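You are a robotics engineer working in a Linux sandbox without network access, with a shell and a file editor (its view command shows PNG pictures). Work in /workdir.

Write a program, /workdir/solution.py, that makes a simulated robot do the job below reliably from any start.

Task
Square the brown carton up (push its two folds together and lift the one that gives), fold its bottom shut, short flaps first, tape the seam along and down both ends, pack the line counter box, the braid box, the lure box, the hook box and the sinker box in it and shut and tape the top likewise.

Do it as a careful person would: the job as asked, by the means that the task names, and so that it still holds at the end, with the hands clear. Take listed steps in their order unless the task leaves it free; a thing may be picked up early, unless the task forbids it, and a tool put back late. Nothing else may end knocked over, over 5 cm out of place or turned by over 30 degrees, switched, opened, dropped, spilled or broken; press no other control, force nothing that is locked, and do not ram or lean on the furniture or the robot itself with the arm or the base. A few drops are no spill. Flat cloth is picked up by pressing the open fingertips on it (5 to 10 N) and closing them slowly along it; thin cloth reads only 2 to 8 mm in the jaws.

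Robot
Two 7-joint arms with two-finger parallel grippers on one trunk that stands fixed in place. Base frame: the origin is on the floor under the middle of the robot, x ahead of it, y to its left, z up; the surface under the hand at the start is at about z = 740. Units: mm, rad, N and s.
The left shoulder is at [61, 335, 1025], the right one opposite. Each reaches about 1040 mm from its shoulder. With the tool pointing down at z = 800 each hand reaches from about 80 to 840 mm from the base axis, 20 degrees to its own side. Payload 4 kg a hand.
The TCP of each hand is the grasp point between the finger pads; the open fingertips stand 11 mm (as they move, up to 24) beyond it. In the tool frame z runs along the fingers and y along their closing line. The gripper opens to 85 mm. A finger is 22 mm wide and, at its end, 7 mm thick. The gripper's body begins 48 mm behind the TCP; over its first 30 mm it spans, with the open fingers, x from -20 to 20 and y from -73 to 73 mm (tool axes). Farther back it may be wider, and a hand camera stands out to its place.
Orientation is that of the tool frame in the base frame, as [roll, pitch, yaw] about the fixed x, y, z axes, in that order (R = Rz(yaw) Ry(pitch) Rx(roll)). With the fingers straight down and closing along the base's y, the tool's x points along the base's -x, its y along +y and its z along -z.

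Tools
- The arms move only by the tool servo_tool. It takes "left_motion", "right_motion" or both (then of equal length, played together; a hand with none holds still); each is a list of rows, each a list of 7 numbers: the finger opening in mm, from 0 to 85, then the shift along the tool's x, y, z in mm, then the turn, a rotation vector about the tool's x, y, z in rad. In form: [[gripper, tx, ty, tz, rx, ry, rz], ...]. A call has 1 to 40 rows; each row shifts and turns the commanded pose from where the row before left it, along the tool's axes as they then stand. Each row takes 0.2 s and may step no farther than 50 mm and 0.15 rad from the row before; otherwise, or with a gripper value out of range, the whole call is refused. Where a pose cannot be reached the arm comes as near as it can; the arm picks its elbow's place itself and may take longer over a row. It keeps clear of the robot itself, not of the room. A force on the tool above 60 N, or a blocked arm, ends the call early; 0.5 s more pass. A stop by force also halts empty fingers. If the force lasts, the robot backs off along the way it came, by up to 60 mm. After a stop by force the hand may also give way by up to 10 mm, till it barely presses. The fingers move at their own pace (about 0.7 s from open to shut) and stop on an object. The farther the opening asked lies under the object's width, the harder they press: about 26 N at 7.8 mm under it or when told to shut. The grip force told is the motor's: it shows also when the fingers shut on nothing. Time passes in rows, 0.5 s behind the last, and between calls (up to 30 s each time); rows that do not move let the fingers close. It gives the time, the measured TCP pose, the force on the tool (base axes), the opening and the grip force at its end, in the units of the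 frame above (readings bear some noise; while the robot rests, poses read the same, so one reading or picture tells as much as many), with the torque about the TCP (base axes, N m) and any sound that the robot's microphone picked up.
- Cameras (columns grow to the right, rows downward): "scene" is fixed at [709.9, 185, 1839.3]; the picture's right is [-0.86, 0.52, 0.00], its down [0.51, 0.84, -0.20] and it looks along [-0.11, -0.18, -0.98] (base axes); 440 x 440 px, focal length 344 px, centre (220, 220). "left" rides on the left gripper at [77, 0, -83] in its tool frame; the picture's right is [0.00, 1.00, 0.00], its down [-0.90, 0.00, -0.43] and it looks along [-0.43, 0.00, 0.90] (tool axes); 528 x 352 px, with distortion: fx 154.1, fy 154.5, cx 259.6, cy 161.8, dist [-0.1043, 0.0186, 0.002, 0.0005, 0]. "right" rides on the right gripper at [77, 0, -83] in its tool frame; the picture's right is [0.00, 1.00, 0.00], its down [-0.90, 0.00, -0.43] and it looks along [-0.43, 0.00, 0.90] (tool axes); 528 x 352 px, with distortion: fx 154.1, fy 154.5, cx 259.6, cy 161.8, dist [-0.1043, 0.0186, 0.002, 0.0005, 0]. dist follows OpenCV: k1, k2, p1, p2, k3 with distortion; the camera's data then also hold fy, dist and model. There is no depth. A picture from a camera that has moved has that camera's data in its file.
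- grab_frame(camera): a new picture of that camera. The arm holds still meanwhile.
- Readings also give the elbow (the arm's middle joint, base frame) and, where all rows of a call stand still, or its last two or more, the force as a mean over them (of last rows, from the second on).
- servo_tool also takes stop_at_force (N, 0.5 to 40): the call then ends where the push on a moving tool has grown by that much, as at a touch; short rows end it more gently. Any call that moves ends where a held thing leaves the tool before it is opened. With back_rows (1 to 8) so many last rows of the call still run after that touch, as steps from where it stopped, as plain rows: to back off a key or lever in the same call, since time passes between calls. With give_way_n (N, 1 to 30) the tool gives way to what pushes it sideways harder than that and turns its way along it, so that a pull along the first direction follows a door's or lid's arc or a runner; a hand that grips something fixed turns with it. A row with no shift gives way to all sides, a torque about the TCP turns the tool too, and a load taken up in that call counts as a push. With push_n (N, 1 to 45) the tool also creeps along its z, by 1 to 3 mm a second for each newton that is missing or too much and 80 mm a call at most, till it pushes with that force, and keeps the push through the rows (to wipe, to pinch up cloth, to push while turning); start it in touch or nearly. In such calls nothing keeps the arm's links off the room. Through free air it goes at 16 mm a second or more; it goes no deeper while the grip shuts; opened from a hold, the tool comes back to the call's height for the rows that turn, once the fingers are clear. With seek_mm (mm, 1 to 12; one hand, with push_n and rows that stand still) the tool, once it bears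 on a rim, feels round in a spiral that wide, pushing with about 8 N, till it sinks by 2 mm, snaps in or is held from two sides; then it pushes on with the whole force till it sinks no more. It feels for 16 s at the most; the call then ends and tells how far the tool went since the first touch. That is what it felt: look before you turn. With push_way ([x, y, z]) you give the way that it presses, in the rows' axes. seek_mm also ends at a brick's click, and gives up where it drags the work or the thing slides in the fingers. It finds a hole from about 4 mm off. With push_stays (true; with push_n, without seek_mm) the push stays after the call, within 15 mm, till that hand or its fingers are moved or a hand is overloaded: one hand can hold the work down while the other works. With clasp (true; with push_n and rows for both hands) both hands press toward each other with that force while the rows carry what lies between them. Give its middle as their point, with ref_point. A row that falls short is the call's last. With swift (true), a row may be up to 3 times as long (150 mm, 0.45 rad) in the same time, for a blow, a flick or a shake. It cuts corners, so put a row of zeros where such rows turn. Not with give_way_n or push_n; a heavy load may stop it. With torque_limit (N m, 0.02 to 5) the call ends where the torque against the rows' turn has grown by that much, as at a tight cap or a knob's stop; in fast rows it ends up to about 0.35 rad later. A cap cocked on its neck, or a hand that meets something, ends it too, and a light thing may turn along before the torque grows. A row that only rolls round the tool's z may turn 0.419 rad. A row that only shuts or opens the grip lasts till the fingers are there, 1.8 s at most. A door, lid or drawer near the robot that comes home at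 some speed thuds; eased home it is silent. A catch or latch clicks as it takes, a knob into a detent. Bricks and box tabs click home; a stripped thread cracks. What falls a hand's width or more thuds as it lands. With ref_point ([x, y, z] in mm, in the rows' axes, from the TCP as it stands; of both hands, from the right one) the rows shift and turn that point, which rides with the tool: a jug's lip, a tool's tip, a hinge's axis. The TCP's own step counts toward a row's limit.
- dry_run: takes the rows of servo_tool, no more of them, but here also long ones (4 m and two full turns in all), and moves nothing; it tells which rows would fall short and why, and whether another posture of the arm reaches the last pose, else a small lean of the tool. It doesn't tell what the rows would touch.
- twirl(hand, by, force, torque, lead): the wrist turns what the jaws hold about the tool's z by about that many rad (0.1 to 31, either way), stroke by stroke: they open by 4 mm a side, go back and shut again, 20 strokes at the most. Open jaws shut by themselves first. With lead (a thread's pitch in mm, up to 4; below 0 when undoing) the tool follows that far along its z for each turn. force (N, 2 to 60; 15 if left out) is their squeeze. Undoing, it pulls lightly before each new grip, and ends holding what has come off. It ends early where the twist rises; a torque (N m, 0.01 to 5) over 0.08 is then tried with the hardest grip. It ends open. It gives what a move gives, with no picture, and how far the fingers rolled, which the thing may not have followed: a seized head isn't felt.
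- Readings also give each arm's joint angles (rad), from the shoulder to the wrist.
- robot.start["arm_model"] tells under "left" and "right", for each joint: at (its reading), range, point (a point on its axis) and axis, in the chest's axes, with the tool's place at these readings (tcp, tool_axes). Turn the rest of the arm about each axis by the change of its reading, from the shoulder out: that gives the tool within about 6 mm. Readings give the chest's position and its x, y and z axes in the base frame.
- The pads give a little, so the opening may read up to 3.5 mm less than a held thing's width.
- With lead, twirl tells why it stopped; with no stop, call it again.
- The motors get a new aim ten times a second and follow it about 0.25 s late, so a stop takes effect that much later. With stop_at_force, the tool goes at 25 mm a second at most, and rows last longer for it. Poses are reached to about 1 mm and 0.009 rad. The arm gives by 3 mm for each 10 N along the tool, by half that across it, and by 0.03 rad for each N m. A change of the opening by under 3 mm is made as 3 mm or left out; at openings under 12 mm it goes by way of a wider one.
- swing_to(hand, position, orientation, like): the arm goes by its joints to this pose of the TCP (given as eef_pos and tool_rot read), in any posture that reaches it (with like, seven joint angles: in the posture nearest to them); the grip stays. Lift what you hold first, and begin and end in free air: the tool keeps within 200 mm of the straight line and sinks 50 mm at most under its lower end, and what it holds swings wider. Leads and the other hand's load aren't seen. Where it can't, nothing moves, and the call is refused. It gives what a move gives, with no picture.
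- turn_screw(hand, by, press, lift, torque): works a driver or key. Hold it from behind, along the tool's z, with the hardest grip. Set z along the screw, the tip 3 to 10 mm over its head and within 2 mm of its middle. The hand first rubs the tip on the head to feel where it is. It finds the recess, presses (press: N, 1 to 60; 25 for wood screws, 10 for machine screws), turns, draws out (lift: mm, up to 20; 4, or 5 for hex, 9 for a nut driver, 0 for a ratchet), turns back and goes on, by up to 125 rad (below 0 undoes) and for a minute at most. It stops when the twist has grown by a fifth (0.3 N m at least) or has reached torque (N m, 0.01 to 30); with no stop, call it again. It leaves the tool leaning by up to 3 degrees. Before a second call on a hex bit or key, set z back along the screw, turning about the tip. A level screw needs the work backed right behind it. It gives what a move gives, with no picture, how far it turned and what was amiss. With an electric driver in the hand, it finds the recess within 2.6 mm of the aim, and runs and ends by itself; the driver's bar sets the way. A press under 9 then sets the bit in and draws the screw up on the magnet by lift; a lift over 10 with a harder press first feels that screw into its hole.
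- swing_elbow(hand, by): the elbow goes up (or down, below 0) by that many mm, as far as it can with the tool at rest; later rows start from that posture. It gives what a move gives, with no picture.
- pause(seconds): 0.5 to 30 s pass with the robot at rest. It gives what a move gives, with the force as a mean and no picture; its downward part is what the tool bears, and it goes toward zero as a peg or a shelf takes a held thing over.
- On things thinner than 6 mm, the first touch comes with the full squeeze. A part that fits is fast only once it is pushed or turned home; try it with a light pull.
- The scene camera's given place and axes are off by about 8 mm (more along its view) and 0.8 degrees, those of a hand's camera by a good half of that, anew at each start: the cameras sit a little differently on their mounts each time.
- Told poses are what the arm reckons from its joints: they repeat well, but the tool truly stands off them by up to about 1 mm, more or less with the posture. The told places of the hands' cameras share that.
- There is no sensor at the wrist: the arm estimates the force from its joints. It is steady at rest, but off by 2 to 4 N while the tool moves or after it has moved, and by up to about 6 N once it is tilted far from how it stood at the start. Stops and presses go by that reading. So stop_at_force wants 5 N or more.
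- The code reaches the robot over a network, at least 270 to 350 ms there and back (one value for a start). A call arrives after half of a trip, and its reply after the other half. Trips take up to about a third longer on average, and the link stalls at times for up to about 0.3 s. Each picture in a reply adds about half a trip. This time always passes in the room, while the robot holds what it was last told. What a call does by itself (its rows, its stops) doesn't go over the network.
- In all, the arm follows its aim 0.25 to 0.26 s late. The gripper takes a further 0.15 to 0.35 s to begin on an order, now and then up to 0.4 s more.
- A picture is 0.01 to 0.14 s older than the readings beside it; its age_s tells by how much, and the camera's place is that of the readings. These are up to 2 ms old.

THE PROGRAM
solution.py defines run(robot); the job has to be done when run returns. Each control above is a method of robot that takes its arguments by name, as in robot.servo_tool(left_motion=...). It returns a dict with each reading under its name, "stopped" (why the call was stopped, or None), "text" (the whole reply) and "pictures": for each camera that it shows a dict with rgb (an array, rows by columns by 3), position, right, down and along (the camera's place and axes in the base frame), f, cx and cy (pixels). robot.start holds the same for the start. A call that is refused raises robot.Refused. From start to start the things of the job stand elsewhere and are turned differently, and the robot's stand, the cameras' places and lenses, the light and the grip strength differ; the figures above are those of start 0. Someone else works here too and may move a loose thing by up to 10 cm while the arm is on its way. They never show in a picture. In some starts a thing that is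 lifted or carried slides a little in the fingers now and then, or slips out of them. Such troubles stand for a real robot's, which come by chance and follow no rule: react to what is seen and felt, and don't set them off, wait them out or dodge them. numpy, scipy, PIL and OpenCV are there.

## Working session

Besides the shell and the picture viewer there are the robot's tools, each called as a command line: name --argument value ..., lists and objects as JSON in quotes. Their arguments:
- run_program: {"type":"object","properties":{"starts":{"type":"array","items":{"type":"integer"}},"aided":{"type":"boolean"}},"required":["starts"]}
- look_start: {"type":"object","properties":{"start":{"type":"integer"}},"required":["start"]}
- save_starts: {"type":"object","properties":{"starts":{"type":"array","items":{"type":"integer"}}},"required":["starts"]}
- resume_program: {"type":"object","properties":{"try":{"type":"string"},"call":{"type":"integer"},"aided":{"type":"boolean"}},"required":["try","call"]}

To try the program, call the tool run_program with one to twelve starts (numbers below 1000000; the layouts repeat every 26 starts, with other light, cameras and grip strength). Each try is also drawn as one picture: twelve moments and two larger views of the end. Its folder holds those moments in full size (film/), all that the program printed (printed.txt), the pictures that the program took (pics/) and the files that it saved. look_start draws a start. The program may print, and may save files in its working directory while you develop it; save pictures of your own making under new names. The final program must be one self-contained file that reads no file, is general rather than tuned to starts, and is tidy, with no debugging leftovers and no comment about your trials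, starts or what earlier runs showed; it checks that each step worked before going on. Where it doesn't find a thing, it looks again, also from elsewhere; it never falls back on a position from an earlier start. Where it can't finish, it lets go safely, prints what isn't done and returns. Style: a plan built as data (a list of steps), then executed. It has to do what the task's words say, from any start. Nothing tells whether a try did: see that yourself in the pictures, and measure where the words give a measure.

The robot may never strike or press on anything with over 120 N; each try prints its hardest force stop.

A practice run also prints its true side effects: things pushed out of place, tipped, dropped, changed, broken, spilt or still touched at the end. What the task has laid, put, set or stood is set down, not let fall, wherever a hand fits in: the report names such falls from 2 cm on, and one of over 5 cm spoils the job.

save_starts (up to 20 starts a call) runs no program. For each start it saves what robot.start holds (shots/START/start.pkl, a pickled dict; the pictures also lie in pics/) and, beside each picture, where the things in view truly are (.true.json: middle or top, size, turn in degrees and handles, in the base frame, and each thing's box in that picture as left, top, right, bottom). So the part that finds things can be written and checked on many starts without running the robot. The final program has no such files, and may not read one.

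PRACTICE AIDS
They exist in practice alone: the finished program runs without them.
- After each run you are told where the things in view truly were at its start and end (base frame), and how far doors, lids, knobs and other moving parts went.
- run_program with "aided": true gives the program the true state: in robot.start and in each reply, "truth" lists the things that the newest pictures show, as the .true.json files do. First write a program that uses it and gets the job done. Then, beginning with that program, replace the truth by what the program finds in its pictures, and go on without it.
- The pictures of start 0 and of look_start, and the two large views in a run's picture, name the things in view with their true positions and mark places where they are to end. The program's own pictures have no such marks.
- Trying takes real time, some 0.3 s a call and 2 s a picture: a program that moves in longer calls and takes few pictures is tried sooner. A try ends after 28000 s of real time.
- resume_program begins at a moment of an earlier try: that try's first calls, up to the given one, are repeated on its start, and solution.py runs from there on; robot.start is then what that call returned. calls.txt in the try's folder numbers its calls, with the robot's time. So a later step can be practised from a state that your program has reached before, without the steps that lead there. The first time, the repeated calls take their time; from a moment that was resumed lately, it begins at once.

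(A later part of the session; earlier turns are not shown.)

View /workdir/v/a.png

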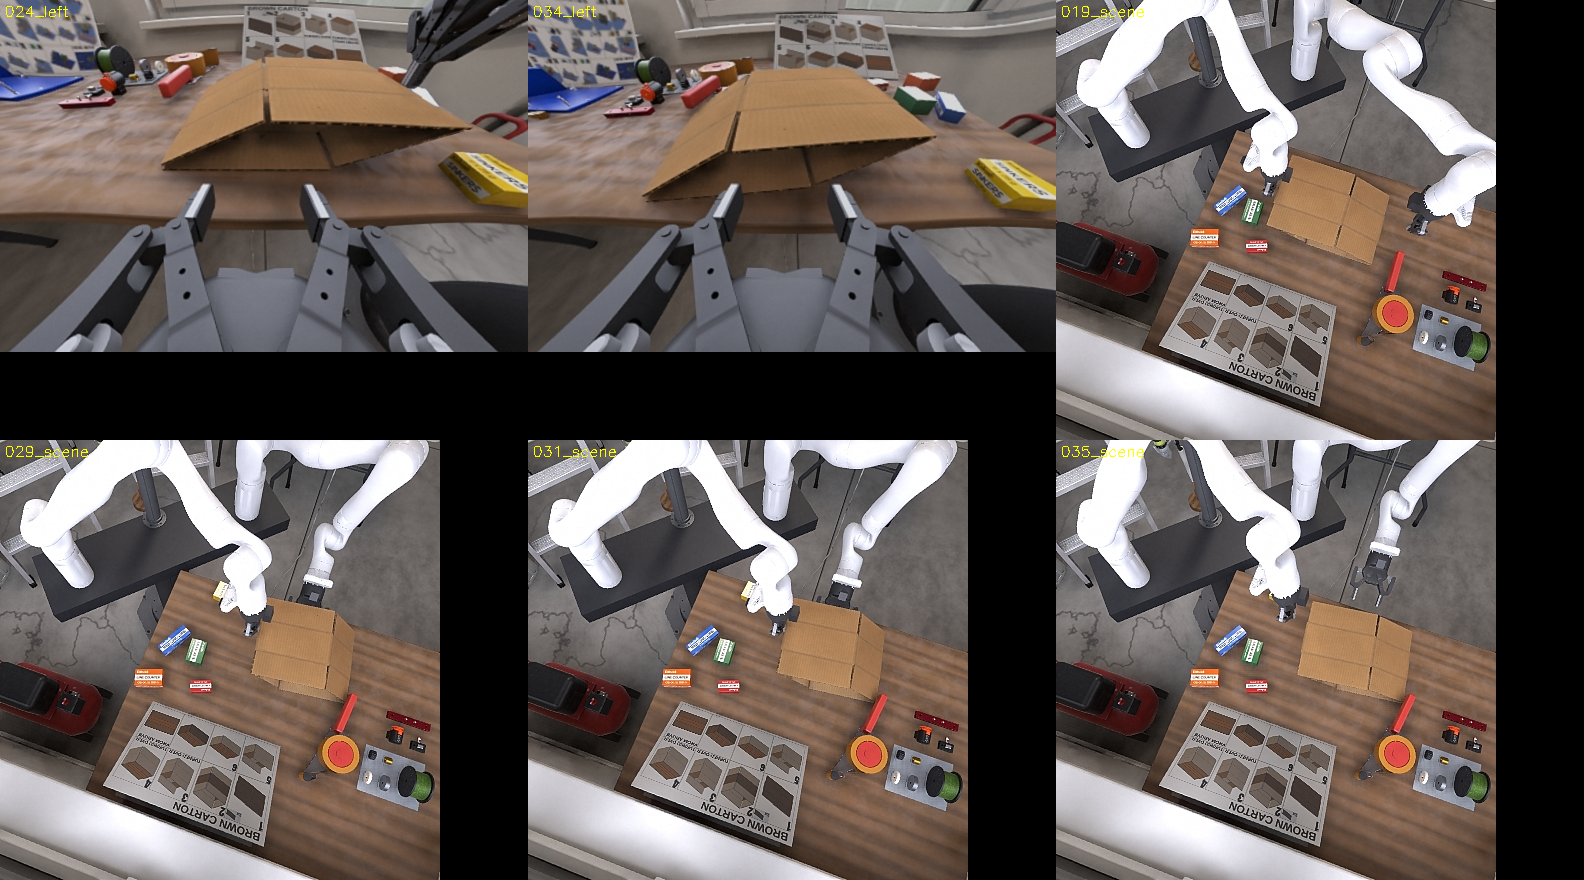

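```bash
cd /workdir && ls && cat build.sh && cat dev/core.py
```

```text
__pycache__
build.sh
dev
g1.py
mont.py
pics
runs
shots
solution.py
start0
tools.py
v
#!/bin/bash
# usage: build.sh exp.py
cd /workdir
{ cat dev/core.py; python3 - <<'P'
import pickle
d=pickle.load(open('/workdir/shots/0/start.pkl','rb'))
print('START0 =',{k:d[k] for k in ('arm_model','chest position','chest axes')})
P
cat dev/mot0.py "$@"; } > solution.py
python3 -m py_compile solution.py
import numpy as np
import cv2
from scipy.spatial.transform import Rotation as Ro
np.set_printoptions(precision=2, suppress=True, linewidth=160)
X, Y, Z = np.eye(3)
def vec(*a): return np.array(a, float)
def unit(v):
    v = np.asarray(v, float); return v / np.linalg.norm(v)
def rot(axis, deg):
    return Ro.from_rotvec(unit(axis) * np.radians(deg)).as_matrix()
def rotvec(R): return cv2.Rodrigues(R)[0].ravel()
def expm(v): return cv2.Rodrigues(np.asarray(v, float))[0]
def frame(z, x=None, y=None):
    z = unit(z)
    if x is None: x = np.cross(y, z)
    x = unit(np.asarray(x, float) - z * (np.asarray(x, float) @ z))
    return np.column_stack([x, np.cross(z, x), z])
def T(p, R=np.eye(3)):
    M = np.eye(4); M[:3, :3] = R; M[:3, 3] = p; return M
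def inv(M): return T(-M[:3, :3].T @ M[:3, 3], M[:3, :3].T)
def ap(M, p): return np.asarray(p, float) @ M[:3, :3].T + M[:3, 3]
def shifted(M, d): return T(M[:3, 3] + d, M[:3, :3])
def between(A, B, s):
    return T(A[:3, 3] + s * (B[:3, 3] - A[:3, 3]), A[:3, :3] @ expm(s * rotvec(A[:3, :3].T @ B[:3, :3])))
def gap(A, B):
    return np.linalg.norm(B[:3, 3] - A[:3, 3]), np.linalg.norm(rotvec(A[:3, :3].T @ B[:3, :3]))

class Kin:
    def __init__(self, start, hand):
        m = start['arm_model'][hand]
        C = T(start['chest position'], np.array(start['chest axes']).T)
        self.at = np.array(m['at']); self.lo, self.hi = np.array(m['range']).T
        self.P = ap(C, m['point'])
        self.A = np.array([C[:3, :3] @ unit(a) for a in m['axis']])
        u, _, vt = np.linalg.svd(np.array(m['tool_axes']).T)
        self.tool = C @ T(m['tcp'], u @ vt)
    def fk(self, q):
        R, t = np.eye(3), np.zeros(3); P, A = np.empty((7, 3)), np.empty((7, 3))
        for i in range(7):
            P[i] = R @ self.P[i] + t; A[i] = R @ self.A[i]
            R = R @ expm(self.A[i] * (q[i] - self.at[i])); t = P[i] - R @ self.P[i]
        return T(t, R) @ self.tool, P, A
    def ik(self, M, q, n=40, margin=0.03, null=0.0):
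        q = np.array(q, float)
        for k in range(n):
            F, P, A = self.fk(q)
            e = np.r_[(M[:3, 3] - F[:3, 3]) / 300, rotvec(M[:3, :3] @ F[:3, :3].T)]
            if np.linalg.norm(e) < 1e-3 and (not null or k > 8): break
            J = np.vstack([np.cross(A, F[:3, 3] - P).T / 300, A.T])
            for _ in range(2):
                Jp = J.T @ np.linalg.inv(J @ J.T + 1e-3 * np.eye(6)); d = Jp @ e
                if null:
                    u = (q - (self.lo + self.hi) / 2) / ((self.hi - self.lo) / 2); u[3] = 0
                    g = -null * u ** 5; d += g - Jp @ (J @ g)
                stuck = ((q + d > self.hi - margin) & (q >= self.hi - margin - 1e-6)) | ((q + d < self.lo + margin) & (q <= self.lo + margin + 1e-6))
                if not stuck.any(): break
                J = J * ~stuck
            q = np.clip(q + d * min(1, 0.4 / (np.abs(d).max() + 1e-9)), self.lo + margin, self.hi - margin)
        return q, np.linalg.norm(e) * 300
    def postures(self, M, n=24, seed=0):
        rng = np.random.default_rng(seed); out = []
        for _ in range(n):
            q0 = rng.uniform(self.lo, self.hi) * [0.4, 1, 0.45, 1, 0.8, 0.8, 0.8]; q0[1] = rng.uniform(0.3, 1.3); q0[3] = 1.2
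            q, e = self.ik(M, q0, 60, null=0.1)
            if e < 2 and q[1] > -0.3: out.append(q)
        return out
    def room(self, q):
        d = np.minimum(q - self.lo, self.hi - q); return d.min()
```

```bash
cd /workdir && cat dev/mot0.py && cat dev/e7.py && cat tools.py && cat mont.py && ls tries 2>/dev/null | head -30
```

```text
class Bot:
    def __init__(self, robot):
        self.robot = robot; self.kin = {h: Kin(robot.start, h) for h in ('left', 'right')} if 'arm_model' in robot.start else {h: Kin(START0, h) for h in ('left', 'right')}
        self.r = robot.start if 'left_eef_pos' in robot.start else robot.pause(seconds=0.5)
        self.cmd = {h: self.pose(h) for h in self.kin}
        self.grip = {h: (85 if self.r[h + '_grip_width'] > 80 else self.r[h + '_grip_width'] if self.r[h+'_gripper_force']<5 else 0) for h in self.kin}
    def pose(self, h): return T(self.r[h + '_eef_pos'], Ro.from_euler('xyz', self.r[h + '_tool_rot']).as_matrix())
    def q(self, h): return np.array(self.r[h + '_joint angles'])
    def force(self, h): return np.array(self.r[h + '_force'])
    def swing(self, h, M, like=None):
        if like is None:
            c = self.kin[h].postures(M)
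            if not c: print('NO POSTURE', M[:3, 3]); return False
            like = max(c, key=lambda q: min(self.kin[h].room(q), 0.5) + self.kin[h].fk(q)[1][3][2] / 500)
        try:
            self.r = self.robot.swing_to(hand=h, position=M[:3, 3].tolist(), orientation=Ro.from_matrix(M[:3, :3]).as_euler('xyz').tolist(), like=[float(v) for v in like])
        except self.robot.Refused as e:
            print('REFUSED', e); return False
        self.cmd[h] = M.copy(); print('swing', h, np.array(like), self.q(h), gap(M, self.pose(h))); return True
    def go(self, left=None, right=None, v=30, w=0.12, gl=None, gr=None, hold=0, tag='', **kw):
        way = {h: (p if isinstance(p, list) else [p]) for h, p in (('left', left), ('right', right)) if p is not None}
        for h, g in (('left', gl), ('right', gr)):
            if g is not None:
                self.grip[h] = g; way.setdefault(h, [self.cmd[h]] * max([len(p) for p in way.values()] + [1]))
        rows = {h: [] for h in way}; cur = {h: self.cmd[h] for h in way}
        for k in range(len(next(iter(way.values())))):
            n = int(max(1, *[np.ceil(max(g[0] / v, g[1] / w) - 1e-6) for g in [gap(cur[h], way[h][k]) for h in way]]))
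            for h in way:
                prev = cur[h]
                for i in range(n):
                    nxt = between(cur[h], way[h][k], (i + 1) / n); D = inv(prev) @ nxt; prev = nxt
                    rows[h].append([float(x) for x in (self.grip[h], *D[:3, 3], *rotvec(D[:3, :3]))])
                cur[h] = way[h][k]
        for h in way: rows[h] += [[float(self.grip[h]), 0, 0, 0, 0, 0, 0]] * hold
        n = len(next(iter(rows.values()))); short = False
        for i in range(0, n, 40):
            self.r = self.robot.servo_tool(**{h + '_motion': rows[h][i:i + 40] for h in way}, **kw)
            short = [k + ': ' + str(self.r[k]) for k in self.r if 'reach' in k]
            if self.r['stopped'] or short: break
        for h in way:
            self.cmd[h] = self.pose(h) if self.r['stopped'] or short or 'push_n' in kw or 'give_way_n' in kw else cur[h]
        if tag or short or self.r['stopped']:
            print(tag, 't', self.r['time_s'], self.r['stopped'] or '', short or '', *[f"{h[0]}: p {self.pose(h)[:3,3].round(0)} e {(self.pose(h)[:3,3]-cur[h][:3,3]).round(1)} F {self.force(h)} g {self.r[h+'_grip_width']}" for h in way], [self.r[k] for k in self.r if 'sound' in k or 'hear' in k] or '')
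        return not (self.r['stopped'] or short)
    def pic(self, c):
        self.last = self.robot.grab_frame(camera=c); return self.last['pictures'][c]
    def truth(self, c='scene'):
        self.pic(c); return {t['name'].replace('brown carton ', ''): t for t in self.last['truth']}
    def state(self, tag='', c='scene', full=False):
        t = self.truth(c)
        s = ' '.join(f"{''.join(w[0] for w in k.split())}={v['now']:.0f}" for k, v in sorted(t.items()) if 'now' in v)
        i = t.get('inside', {})
        print(tag, s, 'in', i.get('top'), i.get('yaw'))
        if full:
            for k, v in sorted(t.items()):
                if 'now' in v: print('   ', k, v['centre'], v['pivot'], v['axis'])
        return t
def flat_frame(t):
    i = t['inside']; a = np.radians(i['yaw'] + 180); ex = vec(np.cos(a), np.sin(a), 0); ey = np.cross(Z, ex)
    o = np.array(i['top']) - 260 * ex - 44 * ey; o[2] = 740
    return T(o, np.column_stack([ex, ey, Z]))
def tipat(p, R, local=(0, 0, 24)): return T(np.asarray(p, float) - R @ np.asarray(local, float), R)
def model_points(al):
    a = np.radians(al); w = vec(-np.cos(a), 0, np.sin(a)); o = vec(np.sin(a), 0, np.cos(a)); P = {}
    for nm, c, h in (('front', vec(110, 0, -1.5), 51), ('back', vec(110, 0, 1.5) + 150 * w, 51), ('right', 75 * w - 1.5 * o, 47), ('left', vec(220, 0, 0) + 75 * w + 1.5 * o, 47)):
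        P[nm + ' bottom flap'] = c + h * Y; P[nm + ' top flap'] = c - h * Y
    P['right wall'] = vec(0, 0, 0); P['back wall'] = 150 * w; P['left wall'] = 150 * w + 220 * X
    return P
def truth_carton(b, cams=('scene',)):
    t = {}
    for c in cams: t.update(b.truth(c))
    al = [t[k]['now'] if k != 'back wall' else 180 - t[k]['now'] for k in t if k.endswith('wall')]
    al = al[0] if al else b.alpha
    b.alpha = al
    P = model_points(al); A, B = [], []
    for k in P:
        if k in t:
            A.append(P[k]); B.append(t[k]['pivot'])
    A, B = np.array(A), np.array(B)
    u, _, vt = np.linalg.svd((B - B.mean(0)).T @ (A - A.mean(0))); R = u @ np.diag([1, 1, np.linalg.det(u @ vt)]) @ vt
    F = T(B.mean(0) - R @ A.mean(0), R)
    fl = {k[0] + k.split()[1][0]: t[k]['now'] for k in sorted(t) if k.endswith('flap')}
    return F, al, fl, np.abs(ap(F, A) - B).max()
def show(b, tag, cams=('scene',)):
    F, al, fl, e = truth_carton(b, cams)
    print(tag, 'c', ap(F, model_points(al)['left wall'] / 2).round(0), 'ex', F[:3, 0].round(2), 'ey', F[:3, 1].round(2), 'al', al, ' '.join(f'{k}={v:.0f}' for k, v in fl.items() if abs(v) > 1), '' if e < 3 else f'fit {e:.0f}')
    return F, al
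def run(robot):
    b=Bot(robot)
    F,al=show(b,'start'); C=F@T((-150,0,-3))
    def near(x,z,lean=0,y=0): return C@tipat((x,y,z),rot(Y,-lean)@frame(-Z,x=-X),(-11,0,20))
    def far(x,z,lean=0): return C@tipat((x,0,z),rot(Y,lean)@frame(-Z,x=X),(-11,0,20))
    def fr(s): print(s,*[f"{h[0]} {ap(inv(C)@b.pose(h),(-11,0,20)).round(0)} F {(C[:3,:3].T@b.r[h+'_force']).round(0)}" for h in ('left','right')])
    b.go(gl=50,gr=50,hold=2)
    b.swing('left',far(385,150)); b.swing('right',near(-8,150))
    b.go(left=far(378,2),right=near(-6,2))
    b.go(left=far(366,2),right=near(10,2),v=4)
    b.go(left=far(366,22),right=near(12,22),v=4)
    b.go(left=far(354,22),right=near(24,22),v=2,hold=2); fr('pop'); show(b,'pop')
    A=[25,35,45,55,65,75]
    b.go(left=[far(372,5)]*6,right=[near(148-150*np.cos(np.radians(a)),150*np.sin(np.radians(a))-5) for a in A],v=8,hold=2); fr('75'); show(b,'75')
    b.go(left=far(372,4),right=near(10,70),v=8)
    b.go(left=[far(380,4),far(400,160)],right=[near(5,70)]*2)
    F,al=show(b,'rest'); C=F@T((-150,0,-3))
    R=frame((0,-np.cos(0.38),-np.sin(0.38)),x=Z)
    def pin(y,z): return C@tipat((245,y,z),R,(-11,0,13))
    b.go(gl=70,gr=0,hold=2)
    b.swing('left',pin(200,120))
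    b.go(left=pin(190,30)); b.pic('left')
    b.go(left=[pin(100,12),pin(100,-6)],v=10,hold=2); fr('pin')
    def push(a):
        a=np.radians(a); z=min(150*np.sin(a)-20,100); x=150-150*np.cos(a) if a<1.4 else 150-(z-3)/np.tan(a)
        return near(x-3,z,10,25)
    b.go(right=[push(a) for a in (45,60,75,90,100,110,120,125)],v=8,hold=2); fr('125'); show(b,'125')
    b.go(right=push(80),v=10); show(b,'rest')
    b.go(right=near(60,200,10))
    b.go(left=[pin(100,15),pin(190,40)]); b.pic('left')
    F,al=show(b,'free')
import pickle,json,numpy as np,cv2
from PIL import Image
def start(s): return pickle.load(open(f'shots/{s}/start.pkl','rb'))
def truth(s):
    T={}
    for c in ('scene','left','right'):
        for t in json.load(open(f'shots/{s}/pics/000_{c}.true.json'))['things']: T[t['name']]=t
    return T
def loadpic(path):
    p=json.load(open(path[:-4]+'.json')); p['rgb']=np.array(Image.open(path).convert('RGB')); return p
def proj(p,X):
    X=np.asarray(X,float)-np.asarray(p['position'])
    z=X@np.asarray(p['along']); x=X@np.asarray(p['right'])/z; y=X@np.asarray(p['down'])/z
    if 'dist' in p:
        k1,k2,p1,p2,k3=p['dist']; r2=x*x+y*y; g=1+k1*r2+k2*r2*r2+k3*r2**3
        x,y=x*g+2*p1*x*y+p2*(r2+2*x*x), y*g+p1*(r2+2*y*y)+2*p2*x*y
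    return np.stack([p['cx']+p['f']*x,p['cy']+p.get('fy',p['f'])*y],-1)
def ray(p,uv):
    uv=np.asarray(uv,float)
    xd=(uv[...,0]-p['cx'])/p['f']; yd=(uv[...,1]-p['cy'])/p.get('fy',p['f']); x,y=xd,yd
    if 'dist' in p:
        k1,k2,p1,p2,k3=p['dist']
        for _ in range(30):
            r2=x*x+y*y; g=1+k1*r2+k2*r2*r2+k3*r2**3
            x,y=(xd-2*p1*x*y-p2*(r2+2*x*x))/g,(yd-p1*(r2+2*y*y)-2*p2*x*y)/g
    return np.asarray(p['along'])+x[...,None]*np.asarray(p['right'])+y[...,None]*np.asarray(p['down'])
def hit(p,uv,z):
    d=ray(p,uv); o=np.asarray(p['position']); return o+d*((z-o[2])/d[...,2])[...,None]
def rect(p,o,ex,ey,w,h,res):
    u,v=np.meshgrid((np.arange(int(w/res))+.5)*res-w/2,(np.arange(int(h/res))+.5)*res-h/2)
    X=np.asarray(o)+u[...,None]*np.asarray(ex)+v[...,None]*np.asarray(ey)
    m=(proj(p,X)-0.5).astype(np.float32)
    return cv2.remap(p['rgb'],m[...,0],m[...,1],cv2.INTER_CUBIC)
def top(p,c,z,w,h,res):
    # x up, y left
    return rect(p,[c[0],c[1],z],[0,-1,0],[-1,0,0],w,h,res)
def save(im,n): Image.fromarray(im).save(n)
import sys,glob,numpy as np,cv2
from PIL import Image
# mont.py out cols scale files...
out,cols,sc=sys.argv[1],int(sys.argv[2]),float(sys.argv[3]); ims=[]
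for f in sys.argv[4:]:
    im=np.array(Image.open(f).convert('RGB')); im=cv2.resize(im,None,fx=sc,fy=sc,interpolation=cv2.INTER_CUBIC if sc>1 else cv2.INTER_AREA)
    cv2.putText(im,f.split('/')[-1][:-4],(4,16),0,0.5,(255,255,0),1); ims.append(im)
H=max(i.shape[0] for i in ims);W=max(i.shape[1] for i in ims)
ims=[np.pad(i,((0,H-i.shape[0]),(0,W-i.shape[1]),(0,0))) for i in ims]
while len(ims)%cols: ims.append(ims[0]*0)
Image.fromarray(np.vstack([np.hstack(ims[i:i+cols]) for i in range(0,len(ims),cols)])).save(out)
```

```bash
cd /workdir && ls runs runs/* | head -80; cat runs/*011*/calls.txt 2>/dev/null | head -40; cat shots/0/pics/000_scene.true.json | python3 -c "
import json,sys
for t in json.load(sys.stdin)['things']: print(t)
"
```

```text
runs:
002_start1
004_start4
005_start4
006_start4
007_start4
008_start3
009_start3
010_start20
010_start23
010_start3
010_start4
010_start5
010_start9
011_start4

runs/002_start1:
pics

runs/004_start4:
calls.txt
film
film.png
pics
printed.txt
solution.py

runs/005_start4:
calls.txt
film
film.png
pics
printed.txt
solution.py

runs/006_start4:
calls.txt
film
film.png
pics
printed.txt
solution.py

runs/007_start4:
calls.txt
film
film.png
pics
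printed.txt
solution.py

runs/008_start3:
calls.txt
film
film.png
pics
printed.txt
solution.py

runs/009_start3:
calls.txt
film
film.png
pics
printed.txt
solution.py

runs/010_start20:
calls.txt
film
film.png
pics
printed.txt
solution.py

runs/010_start23:
calls.txt
film
film.png
pics
1 0.2 s grab_frame
2 2.4 s servo_tool
3 12.5 s swing_to
4 22.8 s swing_to
5 24.8 s servo_tool
6 26.5 s servo_tool
7 28.5 s servo_tool
8 31.0 s servo_tool
9 31.3 s grab_frame
10 37.7 s servo_tool
11 38.1 s grab_frame
12 42.2 s servo_tool
13 44.5 s servo_tool
14 44.9 s grab_frame
15 47.3 s servo_tool
16 57.0 s swing_to
17 58.6 s servo_tool
18 59.0 s grab_frame
19 62.8 s servo_tool
20 67.9 s servo_tool
21 68.2 s grab_frame
22 69.8 s servo_tool
23 70.2 s grab_frame
24 72.0 s servo_tool
25 73.9 s servo_tool
26 74.3 s grab_frame
27 74.8 s grab_frame
{'name': 'line counter box', 'centre': [600.0, -205.0, 760.0], 'size': [85.0, 52.0, 40.0], 'yaw': 102.0, 'tilt': 0, 'foot_top_z': [740.0, 780.0], 'box': [172, 159, 203, 191]}
{'name': 'brown carton inside', 'top': [731.0, 266.0, 818.0], 'size': [208.0, 138.0], 'yaw': -151.0}
{'name': 'braid box', 'centre': [676.0, -33.0, 758.0], 'size': [75.0, 52.0, 36.0], 'yaw': -44.0, 'tilt': 0, 'foot_top_z': [740.0, 776.0], 'box': [181, 220, 208, 242]}
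{'name': 'lure box', 'centre': [444.0, -69.0, 754.0], 'size': [110.0, 38.0, 28.0], 'yaw': -107.0, 'tilt': 0, 'foot_top_z': [740.0, 768.0], 'box': [240, 168, 261, 204]}
{'name': 'hook box', 'centre': [491.0, 42.0, 752.0], 'size': [66.0, 38.0, 24.0], 'yaw': -137.0, 'tilt': 0, 'foot_top_z': [740.0, 764.0], 'box': [248, 209, 265, 233]}
{'name': 'sinker box', 'centre': [410.0, 55.0, 754.0], 'size': [60.0, 44.0, 28.0], 'yaw': -139.0, 'tilt': 0, 'foot_top_z': [740.0, 768.0], 'box': [270, 200, 290, 223]}
{'name': 'brown carton back bottom flap', 'centre': [579.0, 231.0, 751.0], 'handles': [[533.0, 239.0, 751.0]], 'moves': 'turns', 'axis': [-0.87, -0.49, 0.0], 'pivot': [598.0, 197.0, 751.0], 'now': 0.0, 'shut_open': [90.0, 0.0], 'box': [238, 251, 292, 325]}
{'name': 'brown carton front bottom flap', 'centre': [710.0, 304.0, 742.0], 'handles': [[726.0, 348.0, 742.0]], 'moves': 'turns', 'axis': [0.87, 0.49, 0.0], 'pivot': [728.0, 271.0, 742.0], 'now': 0.0, 'shut_open': [90.0, 0.0], 'box': [236, 313, 260, 371]}
{'name': 'brown carton left bottom flap', 'centre': [742.0, 318.0, 748.0], 'handles': [[707.0, 332.0, 749.0]], 'moves': 'turns', 'axis': [-0.87, -0.49, 0.03], 'pivot': [761.0, 285.0, 748.0], 'now': 0.0, 'shut_open': [90.0, 0.0], 'box': [213, 314, 258, 371]}
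{'name': 'brown carton back wall', 'centre': [623.0, 153.0, 751.0], 'moves': 'turns', 'axis': [-0.49, 0.87, 0.0], 'pivot': [527.0, 99.0, 749.0], 'now': 178.0, 'shut_open': [90.0, 0.0], 'box': [208, 234, 271, 314]}
{'name': 'brown carton back top flap', 'centre': [666.0, 76.0, 751.0], 'handles': [[681.0, 50.0, 751.0]], 'moves': 'turns', 'axis': [0.87, 0.49, 0.0], 'pivot': [648.0, 109.0, 751.0], 'now': 0.0, 'shut_open': [90.0, 0.0], 'box': [188, 224, 242, 295]}
{'name': 'brown carton left wall', 'centre': [784.0, 244.0, 748.0], 'moves': 'turns', 'axis': [-0.49, 0.87, 0.0], 'pivot': [718.0, 207.0, 749.0], 'now': 2.0, 'shut_open': [90.0, 0.0], 'box': [185, 297, 237, 358]}
```

View /workdir/start0/pics/000_scene.png

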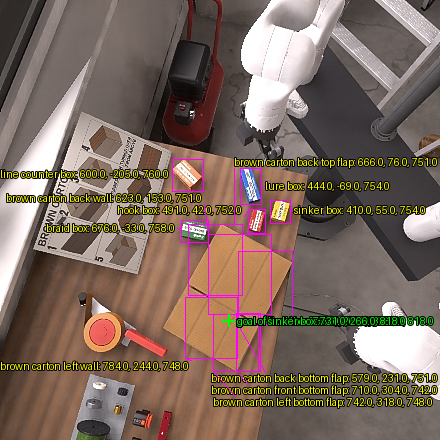

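```bash
cd /workdir && ls v pics runs/002_start1/pics runs/004_start4/pics | head -80; cat runs/011_start4/printed.txt
```

```text
pics:

runs/002_start1/pics:
000_left.json
000_left.png
000_right.json
000_right.png
000_scene.json
000_scene.png

runs/004_start4/pics:
000_left.json
000_left.png
000_right.json
000_right.png
000_scene.json
000_scene.png
003_left.json
003_left.png
008_left.json
008_left.png
012_left.json
012_left.png

v:
a.png
leaf.png
m0.png
m1.png
m2.png
s19.png
s20.png
s8.png
t0.png
t1.png
start c [597. 145. 746.] ex [ 0.71  0.71 -0.  ] ey [-0.71  0.71 -0.  ] al 2.0  
swing left [ 0.11  1.09  0.29  0.48 -0.26  1.59 -0.76] [ 0.1   1.09  0.26  0.48 -0.23  1.59 -0.77] (np.float64(0.6462842233304291), np.float64(0.002937751630107362))
swing right [ 1.21  0.73  0.91  1.49  2.54 -1.21  0.57] [ 1.2   0.72  0.88  1.49  2.56 -1.2   0.56] (np.float64(0.23882807043906784), np.float64(0.004918973751542388))
pop l [376.   5.  28.] F [25. -1.  2.] r [ 7.  0. 15.] F [-30.  -0.   0.]
pop c [601. 151. 766.] ex [0.69 0.71 0.12] ey [-0.72  0.7  -0.  ] al 14.1  
75 l [380.   3.   7.] F [15. -0. -1.] r [103.   0. 140.] F [-16.   0.   3.]
75 c [634. 184. 815.] ex [ 0.7   0.71 -0.  ] ey [-0.71  0.7  -0.  ] al 73.1  
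rest c [602. 150. 776.] ex [0.71 0.71 0.  ] ey [-0.71  0.71  0.  ] al 25.5  
swing left [-0.7   0.84  0.05  2.32  1.51 -1.23  0.02] [-0.71  0.84  0.04  2.32  1.51 -1.21  0.02] (np.float64(0.34055149821918124), np.float64(0.006757329160862438))
pin l [245.  92.   1.] F [-1.  1. 21.] r [ 5.  1. 70.] F [-1. -1. -2.]
 t 67.9 stopped in row 20 (left hand): the held thing left the tool; the commanded pose is now the measured one  r: p [535. 100. 874.] e [-55.1 -72.8  15.4] F [-2.  -2.2  1.4] g 0.0 
125 l [255.  95.   1.] F [-2.  1.  6.] r [125.  12. 116.] F [-3. -0.  1.]
125 c [655. 231. 798.] ex [0.62 0.78 0.  ] ey [-0.78  0.62  0.  ] al 46.8 rb=-2 
rest c [653. 233. 793.] ex [0.63 0.78 0.  ] ey [-0.78  0.63 -0.01] al 40.2 rb=-2 
free c [647. 223. 776.] ex [ 0.62  0.78 -0.  ] ey [-0.78  0.62 -0.  ] al 25.80000000000001 lb=-1 rb=-1 
```

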